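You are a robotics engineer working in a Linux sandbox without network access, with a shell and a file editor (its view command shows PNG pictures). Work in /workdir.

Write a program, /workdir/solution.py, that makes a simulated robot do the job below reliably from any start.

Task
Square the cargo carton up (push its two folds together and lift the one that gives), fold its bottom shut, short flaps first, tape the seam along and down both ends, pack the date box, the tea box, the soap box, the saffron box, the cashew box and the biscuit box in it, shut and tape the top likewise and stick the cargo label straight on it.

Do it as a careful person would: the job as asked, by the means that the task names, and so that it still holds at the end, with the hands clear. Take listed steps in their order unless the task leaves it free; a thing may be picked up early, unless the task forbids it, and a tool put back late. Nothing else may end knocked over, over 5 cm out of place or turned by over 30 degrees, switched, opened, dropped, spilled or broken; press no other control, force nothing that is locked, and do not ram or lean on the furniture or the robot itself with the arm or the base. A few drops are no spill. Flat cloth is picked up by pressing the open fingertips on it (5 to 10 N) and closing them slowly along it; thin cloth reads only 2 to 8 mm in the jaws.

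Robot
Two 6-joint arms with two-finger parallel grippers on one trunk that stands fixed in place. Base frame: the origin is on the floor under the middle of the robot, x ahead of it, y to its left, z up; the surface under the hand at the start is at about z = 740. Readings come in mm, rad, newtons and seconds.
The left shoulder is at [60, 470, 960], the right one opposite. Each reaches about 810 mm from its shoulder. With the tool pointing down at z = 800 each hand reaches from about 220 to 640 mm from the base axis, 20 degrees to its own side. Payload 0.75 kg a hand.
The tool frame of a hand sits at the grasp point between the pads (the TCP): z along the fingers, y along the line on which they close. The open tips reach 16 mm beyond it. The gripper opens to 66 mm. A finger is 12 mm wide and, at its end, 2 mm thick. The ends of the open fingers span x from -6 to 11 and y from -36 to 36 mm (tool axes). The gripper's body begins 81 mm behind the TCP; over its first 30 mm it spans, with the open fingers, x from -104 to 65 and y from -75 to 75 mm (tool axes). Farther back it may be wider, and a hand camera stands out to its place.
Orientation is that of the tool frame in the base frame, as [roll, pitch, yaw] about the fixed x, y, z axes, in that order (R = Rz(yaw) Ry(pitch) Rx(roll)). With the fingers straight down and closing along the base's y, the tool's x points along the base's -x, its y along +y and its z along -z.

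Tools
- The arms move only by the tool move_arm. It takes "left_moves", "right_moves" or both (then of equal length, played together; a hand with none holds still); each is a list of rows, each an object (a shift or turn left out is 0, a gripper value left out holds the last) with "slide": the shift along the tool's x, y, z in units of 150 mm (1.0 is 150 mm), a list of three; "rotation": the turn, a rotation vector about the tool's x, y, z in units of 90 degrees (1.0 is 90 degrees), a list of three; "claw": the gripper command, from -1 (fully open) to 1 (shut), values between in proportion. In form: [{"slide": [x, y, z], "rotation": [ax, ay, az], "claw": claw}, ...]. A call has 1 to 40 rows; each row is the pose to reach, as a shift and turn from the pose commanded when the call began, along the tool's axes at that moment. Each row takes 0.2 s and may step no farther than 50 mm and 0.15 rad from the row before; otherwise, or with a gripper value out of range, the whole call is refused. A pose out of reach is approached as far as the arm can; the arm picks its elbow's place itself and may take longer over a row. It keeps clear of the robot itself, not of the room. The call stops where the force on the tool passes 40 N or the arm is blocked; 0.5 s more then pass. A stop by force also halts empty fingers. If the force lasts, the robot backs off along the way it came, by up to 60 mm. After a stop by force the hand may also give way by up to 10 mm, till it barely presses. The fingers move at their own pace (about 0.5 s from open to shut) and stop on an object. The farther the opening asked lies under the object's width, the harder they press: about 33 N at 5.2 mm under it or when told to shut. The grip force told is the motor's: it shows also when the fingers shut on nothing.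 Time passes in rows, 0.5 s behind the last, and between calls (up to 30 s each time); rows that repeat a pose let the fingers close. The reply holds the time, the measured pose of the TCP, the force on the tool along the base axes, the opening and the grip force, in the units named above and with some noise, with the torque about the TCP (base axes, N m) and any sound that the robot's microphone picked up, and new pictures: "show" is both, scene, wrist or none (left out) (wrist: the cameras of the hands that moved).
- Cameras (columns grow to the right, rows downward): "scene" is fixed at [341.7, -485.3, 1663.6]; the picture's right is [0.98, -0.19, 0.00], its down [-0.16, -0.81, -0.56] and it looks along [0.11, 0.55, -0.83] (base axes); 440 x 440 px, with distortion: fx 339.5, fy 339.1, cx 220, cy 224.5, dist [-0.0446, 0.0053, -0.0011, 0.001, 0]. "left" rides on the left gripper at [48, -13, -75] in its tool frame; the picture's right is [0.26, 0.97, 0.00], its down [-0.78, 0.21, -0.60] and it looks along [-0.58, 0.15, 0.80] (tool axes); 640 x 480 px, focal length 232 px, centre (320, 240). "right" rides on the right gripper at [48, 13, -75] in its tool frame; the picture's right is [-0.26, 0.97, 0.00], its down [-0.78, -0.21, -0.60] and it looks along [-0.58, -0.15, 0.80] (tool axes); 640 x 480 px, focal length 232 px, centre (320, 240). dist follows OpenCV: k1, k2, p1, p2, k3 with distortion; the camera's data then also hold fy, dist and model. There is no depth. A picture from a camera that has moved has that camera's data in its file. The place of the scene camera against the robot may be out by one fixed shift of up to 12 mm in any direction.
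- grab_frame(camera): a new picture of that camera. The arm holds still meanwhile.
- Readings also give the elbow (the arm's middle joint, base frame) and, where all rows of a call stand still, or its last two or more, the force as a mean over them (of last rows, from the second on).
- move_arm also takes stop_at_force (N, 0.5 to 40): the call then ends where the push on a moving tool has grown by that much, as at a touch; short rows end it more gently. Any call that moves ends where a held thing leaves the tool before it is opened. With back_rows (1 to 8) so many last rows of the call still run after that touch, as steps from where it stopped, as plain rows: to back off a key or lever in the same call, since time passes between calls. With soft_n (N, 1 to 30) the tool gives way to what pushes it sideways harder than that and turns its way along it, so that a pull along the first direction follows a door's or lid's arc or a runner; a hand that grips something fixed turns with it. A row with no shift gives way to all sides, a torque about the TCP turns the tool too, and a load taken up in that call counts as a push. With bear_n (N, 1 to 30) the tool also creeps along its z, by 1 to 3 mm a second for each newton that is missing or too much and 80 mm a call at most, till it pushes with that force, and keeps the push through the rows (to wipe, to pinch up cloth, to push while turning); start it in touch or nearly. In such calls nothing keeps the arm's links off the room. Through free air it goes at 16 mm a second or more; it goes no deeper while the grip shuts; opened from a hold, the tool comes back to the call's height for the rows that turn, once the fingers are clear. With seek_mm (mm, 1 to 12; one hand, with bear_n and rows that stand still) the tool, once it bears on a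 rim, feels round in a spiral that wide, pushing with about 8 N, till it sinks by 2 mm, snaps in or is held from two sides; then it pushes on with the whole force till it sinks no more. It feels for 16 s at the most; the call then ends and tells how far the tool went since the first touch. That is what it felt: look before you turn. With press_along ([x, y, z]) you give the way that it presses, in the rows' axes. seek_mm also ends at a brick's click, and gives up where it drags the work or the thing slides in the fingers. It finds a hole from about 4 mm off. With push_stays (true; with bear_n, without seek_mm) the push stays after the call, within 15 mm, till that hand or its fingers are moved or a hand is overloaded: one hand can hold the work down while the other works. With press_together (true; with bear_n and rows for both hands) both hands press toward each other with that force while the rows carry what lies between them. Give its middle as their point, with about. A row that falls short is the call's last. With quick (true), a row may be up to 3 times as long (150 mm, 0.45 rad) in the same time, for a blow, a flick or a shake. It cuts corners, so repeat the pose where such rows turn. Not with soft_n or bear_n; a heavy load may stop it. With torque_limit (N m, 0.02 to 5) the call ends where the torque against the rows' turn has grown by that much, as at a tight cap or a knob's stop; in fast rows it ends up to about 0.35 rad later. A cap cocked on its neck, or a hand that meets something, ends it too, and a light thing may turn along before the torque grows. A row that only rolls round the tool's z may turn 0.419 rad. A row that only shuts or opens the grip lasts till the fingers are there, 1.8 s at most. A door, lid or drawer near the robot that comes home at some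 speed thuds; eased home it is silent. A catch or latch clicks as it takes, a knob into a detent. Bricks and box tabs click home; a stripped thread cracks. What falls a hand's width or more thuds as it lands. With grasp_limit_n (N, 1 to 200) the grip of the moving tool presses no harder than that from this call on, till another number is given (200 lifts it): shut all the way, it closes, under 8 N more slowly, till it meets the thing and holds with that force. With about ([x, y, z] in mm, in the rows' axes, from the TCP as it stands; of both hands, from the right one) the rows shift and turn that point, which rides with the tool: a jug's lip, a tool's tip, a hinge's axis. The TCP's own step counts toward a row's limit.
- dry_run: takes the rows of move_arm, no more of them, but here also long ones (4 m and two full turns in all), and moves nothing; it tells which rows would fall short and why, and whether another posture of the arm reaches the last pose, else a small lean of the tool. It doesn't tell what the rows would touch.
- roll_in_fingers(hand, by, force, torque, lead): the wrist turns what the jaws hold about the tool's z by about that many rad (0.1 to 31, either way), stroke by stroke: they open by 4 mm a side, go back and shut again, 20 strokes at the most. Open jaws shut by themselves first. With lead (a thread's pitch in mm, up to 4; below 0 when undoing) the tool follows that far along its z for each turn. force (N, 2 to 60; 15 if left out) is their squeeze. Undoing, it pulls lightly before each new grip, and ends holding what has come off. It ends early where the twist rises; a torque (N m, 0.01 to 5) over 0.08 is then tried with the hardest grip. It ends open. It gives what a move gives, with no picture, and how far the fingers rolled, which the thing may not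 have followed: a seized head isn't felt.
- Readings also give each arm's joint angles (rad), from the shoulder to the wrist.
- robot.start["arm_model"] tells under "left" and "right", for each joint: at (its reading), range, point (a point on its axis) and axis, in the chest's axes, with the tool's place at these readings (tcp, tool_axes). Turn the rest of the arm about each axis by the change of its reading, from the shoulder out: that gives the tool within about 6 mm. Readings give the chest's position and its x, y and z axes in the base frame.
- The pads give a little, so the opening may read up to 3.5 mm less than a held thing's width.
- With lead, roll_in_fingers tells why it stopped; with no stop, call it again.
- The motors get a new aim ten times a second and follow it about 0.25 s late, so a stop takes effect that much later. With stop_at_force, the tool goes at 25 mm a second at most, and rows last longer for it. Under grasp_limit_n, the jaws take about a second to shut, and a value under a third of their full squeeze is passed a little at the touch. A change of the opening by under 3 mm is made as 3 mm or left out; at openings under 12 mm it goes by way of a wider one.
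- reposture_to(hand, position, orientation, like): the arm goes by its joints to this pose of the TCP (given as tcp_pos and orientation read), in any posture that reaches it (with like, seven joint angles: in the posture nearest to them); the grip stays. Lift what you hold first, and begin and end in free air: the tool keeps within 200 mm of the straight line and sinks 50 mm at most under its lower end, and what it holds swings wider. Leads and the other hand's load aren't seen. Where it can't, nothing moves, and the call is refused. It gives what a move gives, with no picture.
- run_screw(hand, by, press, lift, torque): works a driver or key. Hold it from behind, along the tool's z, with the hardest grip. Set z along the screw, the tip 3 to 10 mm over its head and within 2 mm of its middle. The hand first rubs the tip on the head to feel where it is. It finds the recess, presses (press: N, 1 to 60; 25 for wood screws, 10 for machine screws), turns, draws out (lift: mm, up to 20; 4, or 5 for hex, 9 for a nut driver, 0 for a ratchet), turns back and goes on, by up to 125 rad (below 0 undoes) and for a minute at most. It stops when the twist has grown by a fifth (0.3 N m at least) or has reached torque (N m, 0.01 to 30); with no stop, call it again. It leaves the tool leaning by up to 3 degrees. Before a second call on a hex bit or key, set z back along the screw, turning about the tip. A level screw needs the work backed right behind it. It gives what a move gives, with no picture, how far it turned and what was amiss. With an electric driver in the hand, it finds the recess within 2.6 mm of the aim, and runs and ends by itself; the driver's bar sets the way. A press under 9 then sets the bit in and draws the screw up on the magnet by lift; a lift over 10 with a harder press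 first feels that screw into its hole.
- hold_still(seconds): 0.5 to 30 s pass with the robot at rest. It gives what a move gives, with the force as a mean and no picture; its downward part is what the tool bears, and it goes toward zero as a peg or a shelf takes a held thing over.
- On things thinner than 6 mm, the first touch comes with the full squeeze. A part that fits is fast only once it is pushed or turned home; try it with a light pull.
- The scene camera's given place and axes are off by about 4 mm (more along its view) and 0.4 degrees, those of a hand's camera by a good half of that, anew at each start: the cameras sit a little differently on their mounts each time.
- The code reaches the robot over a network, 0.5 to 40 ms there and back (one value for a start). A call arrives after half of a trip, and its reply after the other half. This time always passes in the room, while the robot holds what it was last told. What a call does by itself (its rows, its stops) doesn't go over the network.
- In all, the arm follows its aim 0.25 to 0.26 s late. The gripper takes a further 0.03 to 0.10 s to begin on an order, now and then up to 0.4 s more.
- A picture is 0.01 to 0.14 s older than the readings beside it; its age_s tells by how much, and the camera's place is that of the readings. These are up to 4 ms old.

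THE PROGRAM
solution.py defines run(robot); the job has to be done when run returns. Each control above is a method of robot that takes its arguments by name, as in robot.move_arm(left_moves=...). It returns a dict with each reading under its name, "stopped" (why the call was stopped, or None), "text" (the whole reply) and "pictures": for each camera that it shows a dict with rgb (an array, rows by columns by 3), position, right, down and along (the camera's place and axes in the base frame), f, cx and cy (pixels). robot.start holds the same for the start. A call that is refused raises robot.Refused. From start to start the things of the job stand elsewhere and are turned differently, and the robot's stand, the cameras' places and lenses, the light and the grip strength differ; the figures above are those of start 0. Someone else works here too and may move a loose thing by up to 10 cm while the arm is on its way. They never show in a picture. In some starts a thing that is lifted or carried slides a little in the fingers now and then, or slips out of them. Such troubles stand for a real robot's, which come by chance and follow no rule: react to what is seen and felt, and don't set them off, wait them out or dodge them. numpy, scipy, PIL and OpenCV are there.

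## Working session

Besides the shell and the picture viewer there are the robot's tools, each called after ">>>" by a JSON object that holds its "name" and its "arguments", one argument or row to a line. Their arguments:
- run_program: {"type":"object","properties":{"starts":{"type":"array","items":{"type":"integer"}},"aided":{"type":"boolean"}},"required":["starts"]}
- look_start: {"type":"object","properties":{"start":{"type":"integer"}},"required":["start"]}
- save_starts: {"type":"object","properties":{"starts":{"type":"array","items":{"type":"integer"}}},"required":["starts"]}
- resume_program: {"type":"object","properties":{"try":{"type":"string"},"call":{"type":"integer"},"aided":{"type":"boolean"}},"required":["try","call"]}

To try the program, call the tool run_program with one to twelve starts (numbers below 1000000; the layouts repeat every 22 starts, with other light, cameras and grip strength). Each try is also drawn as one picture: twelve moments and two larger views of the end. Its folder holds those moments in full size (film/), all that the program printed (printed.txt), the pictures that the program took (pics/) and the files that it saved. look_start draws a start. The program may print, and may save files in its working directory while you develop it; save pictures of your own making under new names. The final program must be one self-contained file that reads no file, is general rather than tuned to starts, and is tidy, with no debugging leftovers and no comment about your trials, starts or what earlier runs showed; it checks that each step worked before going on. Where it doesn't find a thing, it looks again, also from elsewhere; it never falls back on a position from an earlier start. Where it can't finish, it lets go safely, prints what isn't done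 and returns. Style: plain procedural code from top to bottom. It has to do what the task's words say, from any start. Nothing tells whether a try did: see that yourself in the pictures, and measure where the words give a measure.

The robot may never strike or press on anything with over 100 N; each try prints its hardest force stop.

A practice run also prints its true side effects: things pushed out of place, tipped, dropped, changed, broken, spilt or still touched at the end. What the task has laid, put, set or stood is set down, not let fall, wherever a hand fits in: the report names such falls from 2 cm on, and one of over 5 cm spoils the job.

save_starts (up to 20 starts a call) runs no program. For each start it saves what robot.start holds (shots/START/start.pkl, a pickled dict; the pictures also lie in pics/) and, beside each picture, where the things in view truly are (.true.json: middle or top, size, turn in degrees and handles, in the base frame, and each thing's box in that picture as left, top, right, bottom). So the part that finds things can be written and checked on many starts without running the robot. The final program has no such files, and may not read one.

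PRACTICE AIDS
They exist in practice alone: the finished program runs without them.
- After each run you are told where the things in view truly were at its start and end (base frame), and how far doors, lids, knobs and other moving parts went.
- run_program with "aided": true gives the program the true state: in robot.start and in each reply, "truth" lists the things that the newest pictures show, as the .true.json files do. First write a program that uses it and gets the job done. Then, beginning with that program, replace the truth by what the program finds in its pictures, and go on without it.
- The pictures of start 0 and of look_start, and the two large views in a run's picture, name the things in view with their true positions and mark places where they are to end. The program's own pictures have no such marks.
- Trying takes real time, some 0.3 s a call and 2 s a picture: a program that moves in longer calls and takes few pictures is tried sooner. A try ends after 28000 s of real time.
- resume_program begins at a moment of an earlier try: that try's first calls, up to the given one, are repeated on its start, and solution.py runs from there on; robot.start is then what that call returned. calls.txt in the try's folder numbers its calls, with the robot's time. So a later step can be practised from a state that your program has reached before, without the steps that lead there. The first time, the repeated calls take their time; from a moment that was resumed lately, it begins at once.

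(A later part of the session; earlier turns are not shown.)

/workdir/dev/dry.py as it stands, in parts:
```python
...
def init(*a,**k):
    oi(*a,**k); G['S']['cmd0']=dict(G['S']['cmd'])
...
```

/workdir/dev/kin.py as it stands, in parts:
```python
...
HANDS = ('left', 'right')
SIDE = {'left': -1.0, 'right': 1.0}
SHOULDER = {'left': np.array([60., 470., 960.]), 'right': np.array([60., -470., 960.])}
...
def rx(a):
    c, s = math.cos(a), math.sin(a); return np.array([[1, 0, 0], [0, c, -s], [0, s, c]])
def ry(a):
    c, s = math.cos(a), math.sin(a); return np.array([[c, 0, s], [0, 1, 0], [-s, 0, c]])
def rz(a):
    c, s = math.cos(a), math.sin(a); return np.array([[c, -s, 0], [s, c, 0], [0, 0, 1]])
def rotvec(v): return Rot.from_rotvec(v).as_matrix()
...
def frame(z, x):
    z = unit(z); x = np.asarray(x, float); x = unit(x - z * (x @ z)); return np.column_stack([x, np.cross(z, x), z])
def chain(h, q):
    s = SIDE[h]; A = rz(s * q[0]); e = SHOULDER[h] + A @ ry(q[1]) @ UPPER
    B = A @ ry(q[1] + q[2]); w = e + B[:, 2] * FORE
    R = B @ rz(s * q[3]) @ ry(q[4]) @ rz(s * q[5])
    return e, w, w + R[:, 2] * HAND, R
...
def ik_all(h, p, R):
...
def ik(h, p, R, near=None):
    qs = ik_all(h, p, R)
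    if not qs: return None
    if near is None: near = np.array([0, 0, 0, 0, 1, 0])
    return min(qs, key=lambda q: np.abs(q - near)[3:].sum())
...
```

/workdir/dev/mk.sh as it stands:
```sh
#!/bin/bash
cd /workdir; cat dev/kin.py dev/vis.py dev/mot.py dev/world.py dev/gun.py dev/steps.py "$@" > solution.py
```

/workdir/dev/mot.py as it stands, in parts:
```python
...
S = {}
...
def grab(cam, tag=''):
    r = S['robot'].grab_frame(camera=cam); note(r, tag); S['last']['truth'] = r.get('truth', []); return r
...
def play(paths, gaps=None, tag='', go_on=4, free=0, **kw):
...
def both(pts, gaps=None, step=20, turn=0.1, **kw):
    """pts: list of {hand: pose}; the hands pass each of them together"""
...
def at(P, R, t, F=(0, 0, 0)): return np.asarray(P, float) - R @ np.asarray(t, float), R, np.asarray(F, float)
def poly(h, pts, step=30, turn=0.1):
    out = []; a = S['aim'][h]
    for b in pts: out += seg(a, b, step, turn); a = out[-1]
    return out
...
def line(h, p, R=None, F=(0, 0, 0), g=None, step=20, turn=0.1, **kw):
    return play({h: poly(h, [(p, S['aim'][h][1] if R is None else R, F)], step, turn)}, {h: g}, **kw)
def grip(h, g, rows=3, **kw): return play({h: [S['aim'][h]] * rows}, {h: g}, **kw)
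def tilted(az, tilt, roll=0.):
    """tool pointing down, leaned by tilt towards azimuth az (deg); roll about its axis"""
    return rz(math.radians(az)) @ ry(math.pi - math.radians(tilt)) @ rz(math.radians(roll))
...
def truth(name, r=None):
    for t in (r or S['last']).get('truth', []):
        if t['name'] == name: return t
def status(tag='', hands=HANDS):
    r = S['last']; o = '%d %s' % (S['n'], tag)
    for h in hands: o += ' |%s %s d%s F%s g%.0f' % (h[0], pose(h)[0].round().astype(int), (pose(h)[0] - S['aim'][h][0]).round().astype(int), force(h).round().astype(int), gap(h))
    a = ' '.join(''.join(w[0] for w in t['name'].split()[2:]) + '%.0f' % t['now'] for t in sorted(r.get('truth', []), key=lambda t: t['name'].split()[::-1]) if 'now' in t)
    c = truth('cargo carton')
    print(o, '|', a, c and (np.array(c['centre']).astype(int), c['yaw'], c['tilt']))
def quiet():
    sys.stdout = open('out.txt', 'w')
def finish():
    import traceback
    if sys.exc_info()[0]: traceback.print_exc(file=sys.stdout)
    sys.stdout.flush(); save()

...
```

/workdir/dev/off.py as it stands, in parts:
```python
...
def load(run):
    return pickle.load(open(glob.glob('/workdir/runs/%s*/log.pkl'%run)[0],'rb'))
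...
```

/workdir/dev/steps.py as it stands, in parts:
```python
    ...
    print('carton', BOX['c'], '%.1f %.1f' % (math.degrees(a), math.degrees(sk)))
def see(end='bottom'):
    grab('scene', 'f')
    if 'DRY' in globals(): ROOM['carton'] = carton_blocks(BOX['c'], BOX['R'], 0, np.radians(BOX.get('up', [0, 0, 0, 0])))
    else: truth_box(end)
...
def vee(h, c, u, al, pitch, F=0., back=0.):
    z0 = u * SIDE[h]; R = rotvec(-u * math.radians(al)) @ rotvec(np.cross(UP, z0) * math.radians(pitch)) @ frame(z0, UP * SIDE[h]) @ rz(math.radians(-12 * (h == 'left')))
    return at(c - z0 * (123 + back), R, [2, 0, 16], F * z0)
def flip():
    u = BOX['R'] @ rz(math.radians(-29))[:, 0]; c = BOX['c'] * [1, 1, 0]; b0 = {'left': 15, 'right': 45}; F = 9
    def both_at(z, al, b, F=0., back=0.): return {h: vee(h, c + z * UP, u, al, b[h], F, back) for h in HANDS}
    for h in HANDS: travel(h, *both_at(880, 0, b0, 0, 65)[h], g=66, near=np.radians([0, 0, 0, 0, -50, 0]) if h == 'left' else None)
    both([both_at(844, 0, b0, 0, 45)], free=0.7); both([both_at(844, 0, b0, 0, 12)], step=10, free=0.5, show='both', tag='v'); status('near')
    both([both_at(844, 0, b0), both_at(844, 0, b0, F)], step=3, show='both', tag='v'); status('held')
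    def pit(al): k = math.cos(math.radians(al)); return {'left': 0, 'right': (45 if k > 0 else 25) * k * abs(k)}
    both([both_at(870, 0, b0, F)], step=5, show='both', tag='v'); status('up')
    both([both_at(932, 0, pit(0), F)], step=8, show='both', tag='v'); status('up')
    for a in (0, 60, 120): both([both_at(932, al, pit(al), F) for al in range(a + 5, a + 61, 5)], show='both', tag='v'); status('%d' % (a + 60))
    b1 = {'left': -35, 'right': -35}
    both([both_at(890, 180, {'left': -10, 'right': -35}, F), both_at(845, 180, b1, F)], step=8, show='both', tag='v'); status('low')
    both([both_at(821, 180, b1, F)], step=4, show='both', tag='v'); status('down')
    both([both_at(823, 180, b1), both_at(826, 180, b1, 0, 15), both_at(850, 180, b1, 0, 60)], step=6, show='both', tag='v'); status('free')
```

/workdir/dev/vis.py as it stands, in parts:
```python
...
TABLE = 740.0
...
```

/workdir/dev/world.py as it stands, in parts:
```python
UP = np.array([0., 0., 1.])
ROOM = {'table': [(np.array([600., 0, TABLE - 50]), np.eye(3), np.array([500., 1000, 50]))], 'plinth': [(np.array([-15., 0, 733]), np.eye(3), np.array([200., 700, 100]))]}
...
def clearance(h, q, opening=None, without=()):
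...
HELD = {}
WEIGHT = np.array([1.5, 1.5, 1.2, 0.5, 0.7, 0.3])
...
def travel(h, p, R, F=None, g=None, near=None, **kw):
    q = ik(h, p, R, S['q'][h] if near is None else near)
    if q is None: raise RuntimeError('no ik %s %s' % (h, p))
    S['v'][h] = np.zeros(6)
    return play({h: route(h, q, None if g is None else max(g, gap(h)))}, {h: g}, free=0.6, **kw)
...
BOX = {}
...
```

View /workdir/runs/070_start18/film.png

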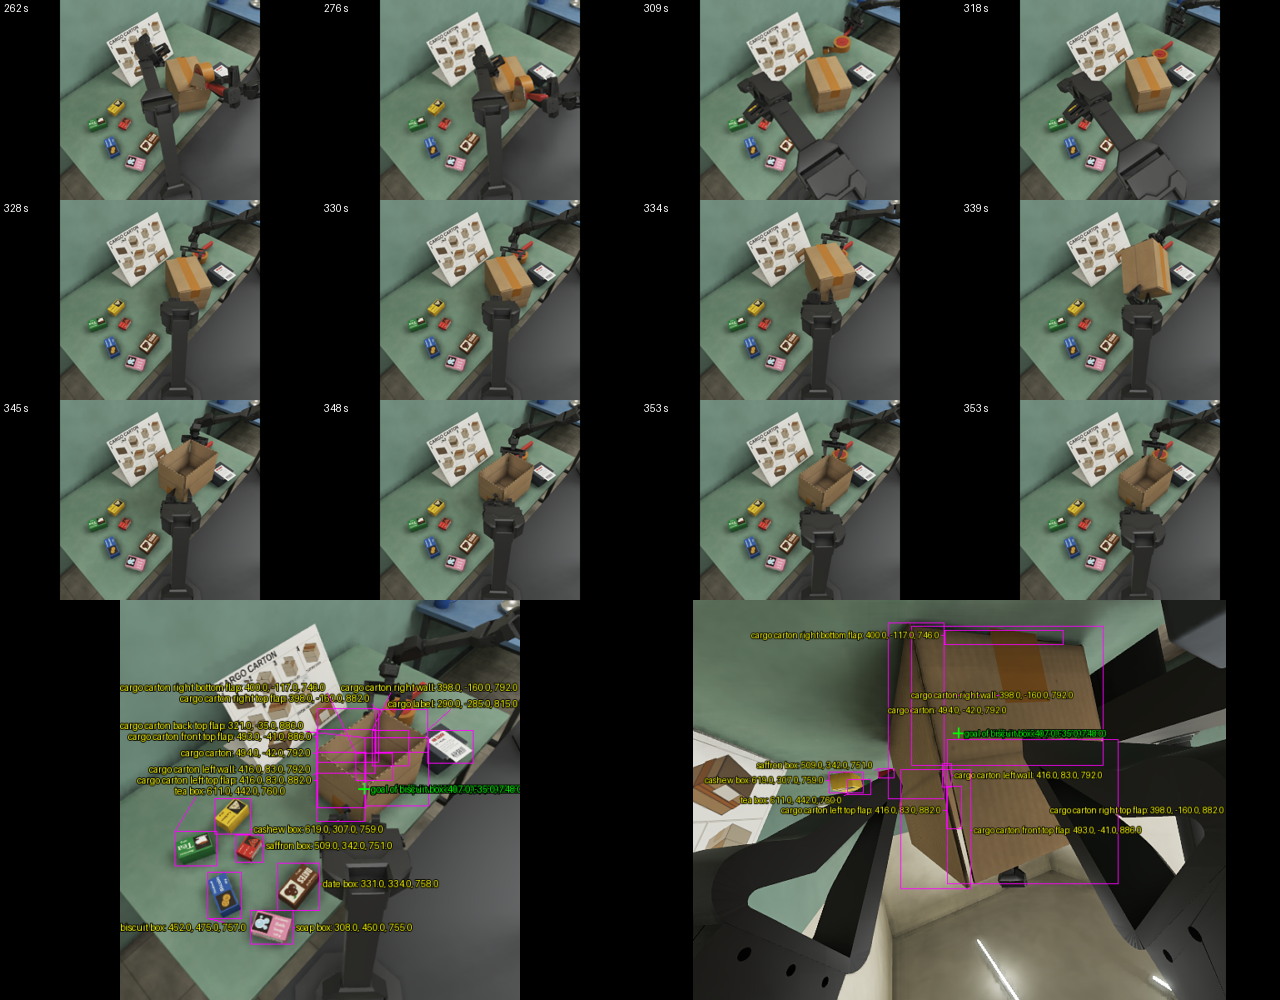

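```bash
cd /workdir
python3 - <<'E'
import json,glob,numpy as np
for s in range(20):
    T={}
    for f in glob.glob('shots/%d/pics/*.true.json'%s):
        for t in json.load(open(f))['things']: T[t['name']]=t
    o='%2d'%s
    for n in ('date','tea','soap','saffron','cashew','biscuit'):
        t=T.get(n+' box')
        if not t: o+=' | %s ---'%n[:3]; continue
        c=np.array(t['centre'][:2]); d=c-[60,470]; a=(t['yaw']-np.degrees(np.arctan2(d[1],d[0]))+90)%180-90
        o+=' | %3d %3d d%3d a%3d'%(c[0],c[1],np.linalg.norm(d),a)
    print(o)
print(T['date box'])
print([ (k,v.get('size')) for k,v in T.items()])
E
```

```text
 0 | 347 339 d315 a-51 | 352 494 d292 a 85 | 657 161 d672 a-54 | 480 331 d442 a-28 | 605 279 d577 a 14 | 533 547 d479 a 77
 1 | 340 359 d301 a-67 | 338 504 d280 a-82 | 477 490 d417 a-67 | 623 468 d563 a-19 | 508 306 d477 a 34 | 724 367 d671 a 45
 2 | 290 384 d245 a 81 | 294 512 d237 a 29 | 408 487 d348 a  7 | 554 280 d529 a 22 | 461 309 d432 a 84 | 582 382 d529 a 78
 3 | 521 504 d462 a -2 | 239 525 d187 a-23 | 248 326 d236 a 47 | 358 539 d305 a 10 | 583 352 d536 a -6 | 385 344 d348 a 55
 4 | 324 538 d272 a  1 | 292 448 d233 a  5 | 536 332 d495 a 81 | 446 390 d394 a 68 | 449 533 d394 a-44 | 617 482 d557 a-32
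 5 | 371 381 d323 a 14 | 385 488 d325 a-64 | 492 331 d453 a-46 | 520 480 d460 a-86 | 629 329 d586 a 34 | 660 454 d600 a 53
 6 | 316 339 d287 a-50 | 427 528 d371 a -6 | 300 471 d240 a 66 | 415 425 d357 a 34 | 538 314 d502 a 76 | 564 505 d505 a-46
 7 | 290 411 d237 a-51 | 267 519 d212 a-26 | 424 399 d370 a 50 | 404 505 d345 a-71 | 531 314 d496 a 19 | 526 511 d467 a 26
 8 | 332 373 d288 a-84 | 381 504 d322 a-47 | 436 312 d407 a 26 | 507 466 d447 a 47 | 668 293 d633 a-74 | 719 415 d661 a 46
 9 | 371 329 d341 a  5 | 377 463 d317 a 10 | 562 521 d504 a -8 | 665 215 d656 a 87 | 525 334 d484 a 13 | 581 437 d522 a 18
10 | 304 358 d268 a 11 | 302 529 d249 a  4 | 516 559 d464 a-54 | 488 324 d452 a 38 | 672 368 d620 a-76 | 462 410 d406 a -5
11 | 289 348 d259 a-52 | 246 534 d196 a 26 | 415 323 d384 a-70 | 369 468 d309 a-89 | 502 336 d461 a-50 | 506 547 d452 a-48
12 | 337 308 d320 a 11 | 338 442 d279 a -3 | 393 540 d340 a 36 | 554 480 d494 a 81 | 465 319 d432 a-65 | 614 360 d564 a 33
13 | 479 538 d424 a-23 | 357 393 d306 a 13 | 395 310 d371 a  4 | 651 513 d592 a 15 | 545 437 d486 a 72 | 653 427 d594 a -2
14 | 296 331 d273 a 43 | 477 539 d422 a 62 | 312 448 d252 a 41 | 417 385 d366 a 16 | 555 346 d510 a 24 | 633 425 d574 a  0
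15 | 543 393 d489 a 73 | 430 392 d378 a 23 | 392 303 d371 a 27 | 273 359 d240 a 42 | 484 522 d427 a 51 | 263 542 d215 a 83
16 | 321 297 d313 a 21 | 330 413 d275 a 55 | 448 299 d424 a 32 | 430 470 d370 a -7 | 532 422 d474 a-53 | 701 401 d644 a 70
17 | 499 539 d444 a 72 | 314 501 d255 a 72 | 408 320 d378 a 28 | 636 523 d578 a-32 | 503 422 d445 a-51 | 656 339 d610 a 85
18 | 331 334 d303 a-57 | 611 442 d551 a 68 | 308 450 d248 a 31 | 509 342 d466 a-58 | 619 307 d582 a-64 | 452 475 d392 a-20
19 | 582 430 d523 a-10 | 388 330 d356 a -3 | 521 283 d497 a 21 | 428 425 d370 a 80 | 697 258 d671 a 27 | 639 337 d594 a 27
{'name': 'date box', 'centre': [582.0, 430.0, 758.0], 'size': [100.0, 55.0, 36.0], 'yaw': 165.0, 'tilt': 0, 'foot_top_z': [740.0, 776.0], 'box': [284, 207, 333, 263]}
[('cargo carton', [240.0, 101.0, 4.0]), ('date box', [100.0, 55.0, 36.0]), ('cargo carton inside', [228.0, 158.0]), ('tea box', [90.0, 52.0, 40.0]), ('soap box', [85.0, 52.0, 30.0]), ('saffron box', [60.0, 45.0, 22.0]), ('cashew box', [85.0, 50.0, 38.0]), ('biscuit box', [95.0, 48.0, 35.0]), ('cargo label', [76.0, 114.0, 0.0]), ('cargo carton front bottom flap', None), ('cargo carton left bottom flap', None), ('cargo carton back bottom flap', None), ('cargo carton left wall', None), ('cargo carton back wall', None), ('cargo carton left top flap', None), ('cargo carton front top flap', None)]
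```

```bash
cd /workdir/dev; python3 - <<'E'
s=open('steps.py').read()
i=s.index('def flip():')
s=s[:i]+'''def flip(c1, t1):
    t0 = math.degrees(math.atan2(BOX['R'][1, 0], BOX['R'][0, 0])); c0 = BOX['c'] * [1, 1, 0]; b0 = {'left': 15, 'right': 45}; F = 9; c1 = np.r_[c1, 0]
    def both_at(z, al, b, F=0., back=0.):
        k = al / 180; u = rz(math.radians((t0 - 29) * (1 - k) + (t1 + 29) * k))[:, 0]
        return {h: vee(h, c0 + (c1 - c0) * k + z * UP, u, al, b[h], F, back) for h in HANDS}
    for h in HANDS: travel(h, *both_at(880, 0, b0, 0, 65)[h], g=66, near=np.radians([0, 0, 0, 0, -50, 0]) if h == 'left' else None)
    both([both_at(844, 0, b0, 0, 45)], free=0.7); both([both_at(844, 0, b0, 0, 12)], step=10, free=0.5); status('near')
    both([both_at(844, 0, b0), both_at(844, 0, b0, F)], step=3, show='scene', tag='v'); status('held')
    def pit(al): k = math.cos(math.radians(al)); return {'left': 0, 'right': (45 if k > 0 else 25) * k * abs(k)}
    both([both_at(870, 0, b0, F)], step=5)
    both([both_at(932, 0, pit(0), F)], step=8)
    both([both_at(932, al, pit(al), F) for al in range(5, 181, 5)], show='scene', tag='v'); status('over')
    b1 = {'left': -38, 'right': -35}
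    both([both_at(890, 180, {'left': -10, 'right': -35}, F), both_at(845, 180, b1, F)], step=8, show='scene', tag='v'); status('low')
    both([both_at(824, 180, b1, F)], step=4, show='scene', tag='v'); status('down')
    both([both_at(826, 180, b1), both_at(828, 180, b1, 0, 15), both_at(860, 180, b1, 0, 60)], step=6, show='scene', tag='v'); status('free')
    BOX.update(c=c1 + 792 * UP, R=rz(math.radians(t1)), up=[0] * 4)
SIZES = {'date': (100, 55, 36), 'tea': (90, 52, 40), 'soap': (85, 52, 30), 'saffron': (60, 45, 22), 'cashew': (85, 50, 38), 'biscuit': (95, 48, 35)}
SLOTS = {'date': (56, 1, 30, 18, 0, 0, -10), 'tea': (54, -1, 30, 18, 0, 0, -8), 'soap': (-48, 1, 28, 17, 0, 27, 8), 'saffron': (-48, -1, 28, 17, 0, 27, 8), 'cashew': (-48, 1, 34, 20, 30, 27, 8), 'biscuit': (-50, -1, 34, 20, 22, 27, 10)}
FLIP = np.diag([1., -1, -1])
def box_block(n, c, yaw): return (np.array([c[0], c[1], TABLE + SIZES[n][2] / 2]), rz(yaw), np.array(SIZES[n]) / 2)
def box_grasp(n, c, yaw, lam, e, be=0.):
    L, W, H = SIZES[n]; B = rz(yaw)
    return np.array([c[0], c[1], TABLE + H - (3 if H > 25 else -1)]) + B[:, 0] * e, B @ rx(math.radians(be)) @ ry(math.radians(lam)) @ FLIP
def pack(n, c, yaw):
    x, s, y, be, base, lam, e = SLOTS[n]; L, W, H = SIZES[n]; ROOM.pop(n); best = None
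    for a in (yaw, yaw + math.pi):
        for b in (0, 5, -5, 10, -10, 15, -15, 20, -20):
            p, R = box_grasp(n, c, a, lam, e, b); q = ik('left', p, R)
            if q is None or ik('left', p + 70 * UP, R) is None or np.linalg.norm(chain('left', q)[1] - SHOULDER['left']) > 596 or abs(q[4]) < 0.3: continue
            cost = abs(b) + 3 * abs(q[5]) + max(0, 12 - clearance('left', q, 66, ('table',))) * 2
            if best is None or cost < best[0]: best = (cost, p, R, q, b)
    cost, p, R, q, b = best; print(n, 'grasp', cost, b, np.degrees(q))
    travel('left', p + 70 * UP, R, g=66, near=q); line('left', p + 28 * UP, free=0.6, show='both', tag='p'); line('left', p, step=8, show='both', tag='p'); status('at ' + n)
    grip('left', 0, 3, grasp_limit_n=12); status('grip'); print(S['last']['left_finger_force'])
    line('left', p + 20 * UP, step=6); line('left', p + 90 * UP, show='both', tag='p'); status('up'); d = 3 if H > 25 else -1
    HELD['left'] = np.array([np.r_[(ry(math.radians(lam)) @ FLIP).T @ [u - e, 0, d - H / 2], 32] for u in (-L / 2 + 20, 0, L / 2 - 20)])
    R = BOX['R'] @ rx(s * math.radians(be)) @ ry(math.radians(lam)) @ FLIP; r = math.radians(be)
    z = 747.5 + base + (H - d) * math.cos(r) + W / 2 * math.sin(r)
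    def spot(y, z): return BOX['c'] * [1, 1, 0] + BOX['R'] @ [x + e, s * y, z], R
    travel('left', *spot(y - 10, 1010)); line('left', *spot(y - 10, 985), free=0.6, show='both', tag='p'); status('over')
    play({'left': poly('left', [spot(y - 10, 945), spot(y + 8, 905), spot(y + 8, 868), spot(y - 6, 848), spot(y - 6, z + 22)], 10)}, show='both', tag='p'); status('in')
    play({'left': poly('left', [spot(y, z + 12), spot(y, z)], 4)}, show='both', tag='p'); status('down'); print(truth(n + ' box'))
    grip('left', min(66, W + 14), 4); HELD.pop('left')
    play({'left': poly('left', [spot(y - 1, z + 25), spot(y, 880), spot(y - 10, 975)], 15)}, show='both', tag='p'); status('out'); print(truth(n + ' box'))
def shift(c1, t1, diag):
    t0 = math.degrees(math.atan2(BOX['R'][1, 0], BOX['R'][0, 0])); c0 = BOX['c'] * [1, 1, 0]; c1 = np.r_[c1, 0]; b = {'left': 30, 'right': 35}
    def both_at(k, z, F=0., back=0.):
        u = rz(math.radians(t0 + (t1 - t0) * k + diag * 29))[:, 0]; out = {}
        for h in HANDS:
            z0 = u * SIDE[h]; R = rotvec(np.cross(UP, z0) * math.radians(b[h])) @ frame(z0, -UP)
            out[h] = at(c0 + (c1 - c0) * k + z * UP - z0 * (123 + back), R, [2, 0, 16], F * z0)
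        return out
    for h in HANDS: travel(h, *both_at(0, 850, 0, 65)[h], g=66)
    both([both_at(0, 810, 0, 45)], free=0.7); both([both_at(0, 810, 0, 12)], step=10, free=0.5); status('near')
    both([both_at(0, 810), both_at(0, 810, 8)], step=3, show='both', tag='v'); status('held')
    both([both_at(k / 20, 810, 8) for k in range(1, 21)], show='both', tag='v'); status('moved')
    both([both_at(1, 810), both_at(1, 812, 0, 15), both_at(1, 850, 0, 60)], step=6, show='scene', tag='v'); status('free')
    BOX.update(c=c1 + 792 * UP, R=rz(math.radians(t1)))
'''
s=s.replace("def see(end='bottom'):\n    grab('scene', 'f')","def see():\n    grab('scene', 'f'); end = 'bottom' if BOX['c'][2] > 830 else 'top'")
open('steps.py','w').write(s)
E
cat > e41.py <<'E'
THINGS = {'date': ((331, 334), 96), 'tea': ((611, 442), 66), 'soap': ((308, 450), -153), 'saffron': ((509, 342), -74), 'cashew': ((619, 307), 99), 'biscuit': ((452, 475), -20)}
def run(robot):
    init(robot,('069',131)); quiet()
    try:
        BOX.update(c=np.array([398.2,-39,876.]),R=rz(math.radians(146)),sk=0.,up=[90]*4); see()
        ROOM['feeder']=[(np.array([320,-290,778.]),rz(math.radians(-11)),np.array([90,60,38.]))]
        ROOM['gun']=[(np.array([525,-391,769.]),rz(math.radians(88)),np.array([154,63,29.]))]
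        for n,(c,a) in THINGS.items(): ROOM[n]=[box_block(n,c,math.radians(a))]
        flip((392,10),90); see()
        travel('right',np.array([450,-280,1000.]),tilted(30,10))
        for n,(c,a) in THINGS.items(): pack(n,c,math.radians(a)); see()
        shift((398,-39),150,-1); see()
    finally: finish()
E
./mk.sh dev/e41.py; python3 dry.py 18 -v 2>&1 | grep -v '|l' | tail -120
```

```text
  dry 133 l 20 [ 43  17 148 -14 -63  18] q4 0 far 399 arms 612 body 43 plinth
  dry 134 r 9 [16 39 75 42 79 64] q4 77 far 514 arms 371 body 73 gun
  dry 135 l 3 [ 44  27 143 -12 -67  16] q4 64 far 246 arms 331 body 42 plinth
  dry 135 r 3 [18 42 78 43 73 62] q4 73 far 511 arms 331 body 37 gun
  dry 136 l 4 [ 46  29 137 -10 -62  17] q4 62 far 277 arms 265 body 46 plinth
  dry 136 r 4 [22 41 80 44 71 64] q4 71 far 504 arms 265 body 21 carton
  dry 137 l 10 [ 47  29 134 -10 -61  18] q4 61 far 288 arms 241 body 46 carton
  dry 137 r 10 [23 41 80 45 70 64] q4 70 far 501 arms 241 body 13 carton
  dry 138 l 6 [ 47  24 135 -11 -56  19] q4 56 far 287 arms 241 body 47 carton
  dry 138 r 6 [23 38 79 44 72 67] q4 70 far 502 arms 241 body 16 carton
  dry 139 l 8 [ 46  22 137 -10 -71  19] q4 58 far 282 arms 241 body 59 carton
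  dry 139 r 8 [23 33 75 43 78 73] q4 73 far 513 arms 241 body 39 carton
  dry 140 l 40 [  43   20  145  -10  -77 -137] q4 71 far 275 arms 243 body 14 plinth
  dry 140 r 40 [ 23  52  57  64  96 -87] q4 64 far 560 arms 243 body 27 carton
  dry 141 l 5 [  43   19  146  -11  -78 -163] q4 77 far 238 arms 244 body 19 plinth
  dry 141 r 5 [  24   43   69   62   83 -113] q4 83 far 554 arms 244 body 27 carton
  dry 142 l 11 [  45   13  137  -22  -25 -150] q4 25 far 275 arms 238 body 27 plinth
  dry 142 r 11 [  26   48   71   54   74 -116] q4 74 far 529 arms 238 body -3 carton
  dry 143 l 6 [  45   17  137  -18  -29 -154] q4 26 far 275 arms 238 body 26 plinth
  dry 143 r 6 [  26   50   71   55   73 -118] q4 73 far 524 arms 238 body -3 carton
  dry 144 l 18 [  41    3  149  -27  -28 -148] q4 28 far 274 arms 238 body 9 plinth
  dry 144 r 18 [  20   48   68   51   81 -117] q4 73 far 532 arms 238 body -3 carton
  dry 146 r 17 [27  9 91 -2 67 -4] q4 67 far 529 arms 359 body 70 gun
date grasp 2.9210318636239823 0 [ 28.2  18.  129.9  -0.   32.1 -55.8]
DRY jump left [  30.    1.  137.  -18.   -3. -117.] [  30.    1.  137. -103.    0.  -60.]
DRY jump left [  30.    1.  137. -103.    0.  -60.] [  30.    1.  137.  -18.    3. -117.]
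  dry 147 l 29 [ 26   6 128   6  45 -55] q4 0 far 317 arms 423 body 26 plinth
  dry 148 l 3 [ 26  12 130   6  36 -55] q4 36 far 314 arms 446 body 68 carton
  dry 149 l 4 [ 26  17 131   6  31 -55] q4 31 far 308 arms 458 body 68 carton
  dry 150 l 3 [ 26  17 131   6  31 -55] q4 31 far 306 arms 465 body 68 carton
25.8
  dry 151 l 4 [ 26  14 130   6  35 -55] q4 32 far 308 arms 459 body 68 carton
  dry 152 l 4 [ 26   3 127   6  49 -55] q4 38 far 323 arms 437 body 68 carton
Traceback (most recent call last):
  File "/workdir/solution.py", line 695, in run
    for n,(c,a) in THINGS.items(): pack(n,c,math.radians(a)); see()
                                   ~~~~^^^^^^^^^^^^^^^^^^^^^
  File "/workdir/solution.py", line 666, in pack
    travel('left', *spot(y - 10, 1010)); line('left', *spot(y - 10, 985), free=0.6, show='both', tag='p'); status('over')
    ~~~~~~^^^^^^^^^^^^^^^^^^^^^^^^^^^^^
  File "/workdir/solution.py", line 440, in travel
    if q is None: raise RuntimeError('no ik %s %s' % (h, p))
                  ^^^^^^^^^^^^^^^^^^^^^^^^^^^^^^^^^^^^^^^^^^
RuntimeError: no ik left [ 372.   56. 1010.]
Traceback (most recent call last):
  File "/workdir/dev/dry.py", line 59, in <module>
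    M['run'](Fake())
    ~~~~~~~~^^^^^^^^
  File "/workdir/solution.py", line 695, in run
    for n,(c,a) in THINGS.items(): pack(n,c,math.radians(a)); see()
                                   ~~~~^^^^^^^^^^^^^^^^^^^^^
  File "/workdir/solution.py", line 666, in pack
    travel('left', *spot(y - 10, 1010)); line('left', *spot(y - 10, 985), free=0.6, show='both', tag='p'); status('over')
    ~~~~~~^^^^^^^^^^^^^^^^^^^^^^^^^^^^^
  File "/workdir/solution.py", line 440, in travel
    if q is None: raise RuntimeError('no ik %s %s' % (h, p))
                  ^^^^^^^^^^^^^^^^^^^^^^^^^^^^^^^^^^^^^^^^^^
RuntimeError: no ik left [ 372.   56. 1010.]
```

```bash
cd /workdir/dev; python3 - <<'E'
s=open('steps.py').read()
s=s.replace("""    def spot(y, z): return BOX['c'] * [1, 1, 0] + BOX['R'] @ [x + e, s * y, z], R
    travel('left', *spot(y - 10, 1010)); line('left', *spot(y - 10, 985), free=0.6, show='both', tag='p'); status('over')
    play({'left': poly('left', [spot(y - 10, 945), spot(y + 8, 905), spot(y + 8, 868), spot(y - 6, 848), spot(y - 6, z + 22)], 10)}, show='both', tag='p'); status('in')""",
"""    def spot(y, z, k=1.): return BOX['c'] * [1, 1, 0] + BOX['R'] @ [x + e, s * y, z], BOX['R'] @ rx(s * k * r) @ ry(math.radians(lam)) @ FLIP
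    travel('left', *spot(0, 995, 0)); line('left', *spot(5, 960, 0.2), free=0.6, show='both', tag='p'); status('over')
    play({'left': poly('left', [spot(y + 8, 900), spot(y + 8, 868), spot(y - 6, 848), spot(y - 6, z + 22)], 10)}, show='both', tag='p'); status('in')""")
s=s.replace("spot(y, 880), spot(y - 10, 975)]","spot(y, 880), spot(0, 965, 0)]")
open('steps.py','w').write(s)
E
./mk.sh dev/e41.py; python3 dry.py 18 -v 2>&1 | grep -v '|l' | tail -n +25 | awk '/dry/ {if ($0 ~ /far (58|59|60)|body -|body [0-9] |q4 [0-9] |q4 1[0-9] / || $2>226) print; next} {print}' | cut -c1-150
```

```text
DRY jump left [  30.    1.  137.  -18.   -3. -117.] [  30.    1.  137. -103.    0.  -60.]
DRY jump left [  30.    1.  137. -103.    0.  -60.] [  30.    1.  137.  -18.    3. -117.]
  dry 147 l 29 [ 26   6 128   6  45 -55] q4 0 far 317 arms 423 body 26 plinth
25.8
  dry 155 l 18 [ 46  51  58  20  82 -44] q4 82 far 569 arms 151 body 1 carton
  dry 156 l 6 [ 47  52  61  20  78 -44] q4 78 far 554 arms 195 body 1 carton
{'name': 'date box', 'centre': [331.0, 334.0, 758.0], 'size': [100.0, 55.0, 36.0], 'yaw': 96.0, 'tilt': 0, 'foot_top_z': [740.0, 776.0]}
  dry 157 l 4 [ 47  52  61  20  78 -44] q4 78 far 550 arms 202 body 1 carton
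  dry 158 l 14 [ 49  37  52   6  89 -38] q4 80 far 568 arms 150 body 1 carton
{'name': 'date box', 'centre': [331.0, 334.0, 758.0], 'size': [100.0, 55.0, 36.0], 'yaw': 96.0, 'tilt': 0, 'foot_top_z': [740.0, 776.0]}
tea grasp 3.567697176801021 0 [ 2.1 53.6 58.6 -0.  67.8 68.1]
25.8
  dry 166 l 27 [ 49  38  45   6  96 -38] q4 79 far 583 arms 149 body 135 carton
  dry 168 l 18 [ 53  41  77 -12  51 -24] q4 51 far 557 arms 152 body 1 carton
  dry 169 l 6 [ 52  44  77 -13  49 -24] q4 49 far 511 arms 196 body 1 carton
{'name': 'tea box', 'centre': [611.0, 442.0, 760.0], 'size': [90.0, 52.0, 40.0], 'yaw': 66.0, 'tilt': 0, 'foot_top_z': [740.0, 780.0]}
  dry 170 l 4 [ 52  44  77 -13  49 -24] q4 49 far 510 arms 202 body 1 carton
  dry 171 l 14 [ 49  37  52   6  89 -38] q4 51 far 568 arms 150 body 1 carton
{'name': 'tea box', 'centre': [611.0, 442.0, 760.0], 'size': [90.0, 52.0, 40.0], 'yaw': 66.0, 'tilt': 0, 'foot_top_z': [740.0, 780.0]}
soap grasp 1.0587586522828802 0 [ 22.   12.2 158.   67.5 -21.8 -20.2]
DRY jump left [ 30.  -4. 132.  94.   3. -64.] [  30.   -4.  132.  149.   -0. -141.]
DRY jump left [  30.   -4.  132.  149.   -0. -141.] [ 30.  -4. 132.  94.  -3. -64.]
  dry 173 l 33 [ 20 -11 157 131 -26 -81] q4 0 far 559 arms 153 body 51 plinth
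25.8
DRY jump left [ 29.  -0. 124. 111.  -3. -79.] [ 29.  -0. 124.  11.   0. -40.]
DRY jump left [ 29.  -0. 124.  11.   0. -40.] [ 29.  -0. 124. 111.   3. -79.]
  dry 179 l 33 [ 49  36  52  24  70 -41] q4 0 far 567 arms 127 body 83 plinth
  dry 181 l 19 [ 47  51  63  41  58 -53] q4 58 far 556 arms 122 body 4 carton
  dry 182 l 6 [ 47  53  65  42  56 -55] q4 56 far 544 arms 161 body 3 carton
{'name': 'soap box', 'centre': [308.0, 450.0, 755.0], 'size': [85.0, 52.0, 30.0], 'yaw': -153.0, 'tilt': 0, 'foot_top_z': [740.0, 770.0]}
  dry 183 l 4 [ 47  53  65  42  56 -55] q4 56 far 541 arms 167 body 3 carton
  dry 184 l 13 [ 49  36  58  24  64 -42] q4 57 far 557 arms 122 body 4 carton
{'name': 'soap box', 'centre': [308.0, 450.0, 755.0], 'size': [85.0, 52.0, 30.0], 'yaw': -153.0, 'tilt': 0, 'foot_top_z': [740.0, 770.0]}
saffron grasp 5.363516422607747 0 [   4.5   36.3  102.5   42.3   39.2 -102.4]
25.8
  dry 194 l 19 [ 52  44  78  14  25 -45] q4 25 far 548 arms 122 body 4 carton
  dry 195 l 6 [ 51  48  76  15  23 -47] q4 23 far 511 arms 169 body 3 carton
{'name': 'saffron box', 'centre': [509.0, 342.0, 751.0], 'size': [60.0, 45.0, 22.0], 'yaw': -74.0, 'tilt': 0, 'foot_top_z': [740.0, 762.0]}
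  dry 196 l 4 [ 51  48  76  15  23 -47] q4 23 far 511 arms 174 body 3 carton
  dry 197 l 14 [ 49  36  58  24  64 -42] q4 25 far 557 arms 122 body 4 carton
{'name': 'saffron box', 'centre': [509.0, 342.0, 751.0], 'size': [60.0, 45.0, 22.0], 'yaw': -74.0, 'tilt': 0, 'foot_top_z': [740.0, 762.0]}
cashew grasp 4.6533640639369755 0 [  6.9  54.4  61.9  30.4  59.6 -88.9]
25.8
route left short by 0 [77. 41.]
  dry 207 l 16 [ 46  48  61  42  64 -49] q4 64 far 558 arms 122 body 7 carton
  dry 208 l 6 [ 47  50  64  43  61 -51] q4 61 far 547 arms 151 body 2 carton
{'name': 'cashew box', 'centre': [619.0, 307.0, 759.0], 'size': [85.0, 50.0, 38.0], 'yaw': 99.0, 'tilt': 0, 'foot_top_z': [740.0, 778.0]}
  dry 209 l 4 [ 47  50  64  43  61 -51] q4 61 far 544 arms 157 body 2 carton
  dry 210 l 12 [ 49  36  58  24  64 -42] q4 62 far 557 arms 122 body 3 carton
{'name': 'cashew box', 'centre': [619.0, 307.0, 759.0], 'size': [85.0, 50.0, 38.0], 'yaw': 99.0, 'tilt': 0, 'foot_top_z': [740.0, 778.0]}
biscuit grasp 8.730973869181188 0 [  3.5  44.   84.1  -7.6  78.1 166.7]
25.8
  dry 222 l 17 [ 52  41  78   9  26 -42] q4 26 far 547 arms 123 body 7 carton
  dry 223 l 6 [ 51  44  77  10  24 -43] q4 24 far 510 arms 161 body 2 carton
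{'name': 'biscuit box', 'centre': [452.0, 475.0, 757.0], 'size': [95.0, 48.0, 35.0], 'yaw': -20.0, 'tilt': 0, 'foot_top_z': [740.0, 775.0]}
  dry 224 l 4 [ 51  44  77  10  24 -43] q4 24 far 509 arms 165 body 2 carton
  dry 225 l 13 [ 49  36  58  24  64 -42] q4 26 far 557 arms 122 body 3 carton
{'name': 'biscuit box', 'centre': [452.0, 475.0, 757.0], 'size': [95.0, 48.0, 35.0], 'yaw': -20.0, 'tilt': 0, 'foot_top_z': [740.0, 775.0]}
  dry 227 l 29 [  13   49   70   63   86 -121] q4 43 far 573 arms 136 body 91 carton
DRY jump right [ 44.   3. 136. -14.   3.  12.] [ 44.   3. 136.  61.   0. -50.]
DRY jump right [ 44.   3. 136.  61.   0. -50.] [ 44.   3. 136. -14.  -3.  12.]
  dry 228 r 15 [ 48   8 148 -26 -35  12] q4 0 far 437 arms 357 body 29 feeder
  dry 229 l 3 [  15   53   71   65   81 -124] q4 81 far 527 arms 332 body 56 table
  dry 229 r 3 [ 49  20 144 -21 -41   6] q4 37 far 244 arms 332 body -11 feeder
  dry 230 l 4 [  18   52   73   67   78 -124] q4 78 far 524 arms 266 body 29 carton
  dry 230 r 4 [ 51  22 137 -20 -37   8] q4 37 far 276 arms 266 body -11 feeder
  dry 231 l 9 [  20   52   74   67   77 -124] q4 77 far 519 arms 242 body 18 carton
  dry 231 r 9 [ 51  23 134 -20 -36   8] q4 36 far 288 arms 242 body 2 feeder
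JUMP left v 19 [ 53.8  27.6 130.7  -7.3 -38.4   3.1] [  50.5   27.6  130.6  164.    38.8 -173.2]
DRY jump left [  49.   27.  131.  170.   38. -172.] [ 52.  27. 131.  -1. -40.   4.]
  dry 232 l 20 [ 52  27 131  -1 -40   4] q4 38 far 503 arms 242 body -22 carton
  dry 232 r 20 [  21   51   72 -128  -82   56] q4 36 far 522 arms 242 body -11 feeder
  dry 233 l 17 [ 51  13 145  -3 -39   5] q4 39 far 303 arms 242 body -22 carton
  dry 233 r 17 [  15   50   67 -131  -91   59] q4 82 far 537 arms 242 body 7 gun
```

```bash
cd /workdir/dev; cat >> world.py <<'E'
def follow(h, q, poses):
    out = []
    for x in poses:
        q1 = ik(h, x[0], x[1], q)
        if q1 is None or np.abs(q1 - q).max() > 0.9: return None
        out.append(q1); q = q1
    return np.array(out)
def branch(h, poses):
    """the posture at the first pose from which the arm can follow all of them"""
    runs = [r for r in (follow(h, q, poses) for q in ik_all(h, *poses[0][:2])) if r is not None]
    return min(runs, key=lambda r: np.abs((r[0] - S['q'][h]) * WEIGHT).sum() + 20 * max(0, np.abs(r[:, 3:]).max() - 2.8) + (r[0][4] * S['q'][h][4] < 0))[0]
E
python3 - <<'E'
s=open('steps.py').read()
s=s.replace("""b = {'left': 30, 'right': 35}""","""b = {'left': 30, 'right': 45}""")
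i=s.index("    for h in HANDS: travel(h, *both_at(0, 850, 0, 65)[h], g=66)")
s=s[:i]+s[i:].replace("travel(h, *both_at(0, 850, 0, 65)[h], g=66)","travel(h, *both_at(0, 860, 0, 65)[h], g=66, near=branch(h, [both_at(0, 860, 0, 65)[h]] + [both_at(k / 10, 820)[h] for k in range(11)]))").replace("810","820").replace("812","822").replace("850","865")
open('steps.py','w').write(s)
E
./mk.sh dev/e41.py; python3 dry.py 18 -v 2>&1 | grep -v '|l' | tail -n 16 | cut -c1-150
```

```text
  dry 225 l 13 [ 49  36  58  24  64 -42] q4 26 far 557 arms 122 body 3 carton
{'name': 'biscuit box', 'centre': [452.0, 475.0, 757.0], 'size': [95.0, 48.0, 35.0], 'yaw': -20.0, 'tilt': 0, 'foot_top_z': [740.0, 775.0]}
DRY jump left [ 33.  35.  56. -46.   3.  -9.] [  33.   35.   56.  -86.    0. -138.]
DRY jump left [  33.   35.   56.  -86.    0. -138.] [ 33.  35.  56. -46.  -3.  -9.]
  dry 227 l 40 [  13   48   70 -117  -89   60] q4 0 far 564 arms 130 body 92 carton
  dry 228 r 20 [  49    3  142  128   10 -141] q4 10 far 439 arms 371 body 58 feeder
  dry 229 l 3 [  15   52   71 -115  -84   57] q4 84 far 527 arms 332 body 62 carton
  dry 229 r 3 [  50   13  139  148   16 -161] q4 12 far 267 arms 332 body 18 feeder
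  dry 230 l 4 [  18   51   73 -114  -81   57] q4 81 far 523 arms 266 body 31 carton
  dry 230 r 4 [  52   17  132  146   12 -157] q4 12 far 299 arms 266 body 11 carton
  dry 231 l 9 [  20   51   74 -113  -80   57] q4 80 far 518 arms 242 body 20 carton
  dry 231 r 9 [  52   18  129  145   11 -155] q4 11 far 311 arms 242 body 5 carton
  dry 232 l 20 [ 52  25 132  -1 -38   5] q4 38 far 502 arms 242 body -15 carton
  dry 232 r 20 [  24   46   74   44   72 -117] q4 13 far 517 arms 242 body 9 carton
  dry 233 l 18 [ 51   9 144  -4 -36   6] q4 36 far 302 arms 242 body -15 carton
  dry 233 r 18 [  18   45   68   41   82 -116] q4 72 far 533 arms 242 body 36 gun
```

```bash
cd /workdir/dev; sed -i "s/b = {'left': 30, 'right': 45}/b = {'left': 30, 'right': 54}/" steps.py; ./mk.sh dev/e41.py; python3 dry.py 18 -v 2>&1 | grep -v '|l' | tail -n 12 | cut -c1-150
```

```text
  dry 227 l 40 [  13   48   70 -117  -89   60] q4 0 far 564 arms 130 body 92 carton
  dry 228 r 13 [ 51   2 136  43   7 -55] q4 7 far 444 arms 362 body 63 carton
  dry 229 l 3 [  15   52   71 -115  -84   57] q4 84 far 527 arms 331 body 62 carton
  dry 229 r 3 [  51   12  133   90    4 -102] q4 4 far 294 arms 331 body 21 carton
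  dry 230 l 4 [  18   51   73 -114  -81   57] q4 81 far 523 arms 265 body 31 carton
  dry 230 r 4 [ 53  16 126  64   4 -75] q4 4 far 327 arms 265 body 6 carton
  dry 231 l 9 [  20   51   74 -113  -80   57] q4 80 far 518 arms 241 body 20 carton
  dry 231 r 9 [ 53  18 123  55   4 -65] q4 4 far 338 arms 241 body 6 carton
  dry 232 l 20 [ 52  25 132  -1 -38   5] q4 38 far 502 arms 241 body -15 carton
  dry 232 r 20 [  27   44   75   36   68 -112] q4 7 far 515 arms 241 body 6 carton
  dry 233 l 18 [ 51   9 144  -4 -36   6] q4 36 far 302 arms 241 body -15 carton
  dry 233 r 18 [  20   41   69   33   78 -112] q4 68 far 530 arms 241 body 27 carton
```

>>> {"name": "resume_program", "arguments": {
  "try": "069_start18",
  "call": 131,
  "aided": true
}}

```text
start 18: the program ran to its end; ended at 573 s after 103 calls; force stops 0; side effects: none; picture: runs/071_start18/film.png
truly, at the start (base frame, mm): cargo carton middle [383.0, 102.0, 742.0], turned -86.0 degrees; date box middle [331.0, 334.0, 758.0], turned 96.0 degrees; cargo carton inside top [339.0, 99.0, 828.0], turned -86.0 degrees; tea box middle [611.0, 442.0, 760.0], turned 66.0 degrees; soap box middle [308.0, 450.0, 755.0], turned -153.0 degrees; saffron box middle [509.0, 342.0, 751.0], turned -74.0 degrees; cashew box middle [619.0, 307.0, 759.0], turned 99.0 degrees; biscuit box middle [452.0, 475.0, 757.0], turned -20.0 degrees; cargo label middle [292.0, -286.0, 815.0], turned -101.0 degrees; cargo carton back bottom flap middle [300.0, -74.0, 752.0], turned to 0.0 degrees (shut 90.0, open 0.0); cargo carton back wall middle [394.0, -68.0, 752.0], turned to 178.0 degrees (shut 90.0, open 0.0); cargo carton front bottom flap middle [289.0, 96.0, 742.0], turned to 0.0 degrees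 (shut 90.0, open 0.0); cargo carton left bottom flap middle [291.0, 131.0, 749.0], turned to 0.0 degrees (shut 90.0, open 0.0); cargo carton left wall middle [381.0, 137.0, 749.0], turned to 2.0 degrees (shut 90.0, open 0.0); cargo carton back top flap middle [488.0, -62.0, 752.0], turned to 0.0 degrees (shut 90.0, open 0.0); cargo carton front top flap middle [477.0, 108.0, 742.0], turned to 0.0 degrees (shut 90.0, open 0.0)
truly, at the end (base frame, mm): cargo carton middle [450.0, 35.0, 792.0], turned -31.0 degrees; date box middle [340.0, -41.0, 765.0], turned 149.0 degrees; tea box middle [387.0, 26.0, 767.0], turned -31.0 degrees; soap box middle [435.0, -101.0, 762.0], turned 156.0 degrees; cashew box middle [423.0, -104.0, 796.0], turned 151.0 degrees; biscuit box middle [482.0, -29.0, 787.0], turned 147.0 degrees; cargo label middle [290.0, -285.0, 815.0], turned -99.0 degrees; cargo carton right top flap middle [512.0, -104.0, 882.0], turned to -0.0 degrees (shut 90.0, open 0.0); cargo carton left top flap middle [304.0, 23.0, 882.0], turned to -0.0 degrees (shut 90.0, open 0.0); cargo carton right wall middle [512.0, -104.0, 792.0], turned to 87.8 degrees (shut 90.0, open 0.0); cargo carton left wall middle [304.0, 23.0, 792.0], turned to 87.8 degrees (shut 90.0, open 0.0); cargo carton back top flap middle [365.0, -116.0, 886.0], turned to 0.7 degrees (shut 90.0, open 0.0); cargo carton front top flap middle [451.0, 36.0, 886.0], turned to -1.4 degrees (shut 90.0, open 0.0); cargo carton right bottom flap middle [474.0, -83.0, 745.0], turned to 89.8 degrees (shut 90.0, open 0.0); cargo carton back wall middle [365.0, -116.0, 792.0], turned to 92.2 degrees (shut 90.0, open 0.0); red tape gun middle [525.0, -391.0, 769.0], turned 88.0 degrees
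truly, parts that move: cargo carton back bottom flap turns from 90 (shut) to 0 (open) degrees: 0 at the start, 0 to 90.3 on the way, 90.1 at the end; cargo carton back wall turns from 90 (shut) to 0 (open) degrees: 178 at the start, 92.2 to 178 on the way, 92.2 at the end; cargo carton front bottom flap turns from 90 (shut) to 0 (open) degrees: 0 at the start, 0 to 90.2 on the way, 90.1 at the end; cargo carton left bottom flap turns from 90 (shut) to 0 (open) degrees: 0 at the start, 0 to 90 on the way, 89.9 at the end; cargo carton left wall turns from 90 (shut) to 0 (open) degrees: 2 at the start, 2 to 87.8 on the way, 87.8 at the end; cargo carton back top flap turns from 90 (shut) to 0 (open) degrees: 0 at the start, 0 to 0.8 on the way, 0.7 at the end; cargo carton front top flap turns from 90 (shut) to 0 (open) degrees: 0 at the start, -4.2 to 1.6 on the way, -1.4 at the end; cargo carton right top flap turns from 90 (shut) to 0 (open) degrees: -0 at the start, -0 to -0 on the way, -0 at the end
```

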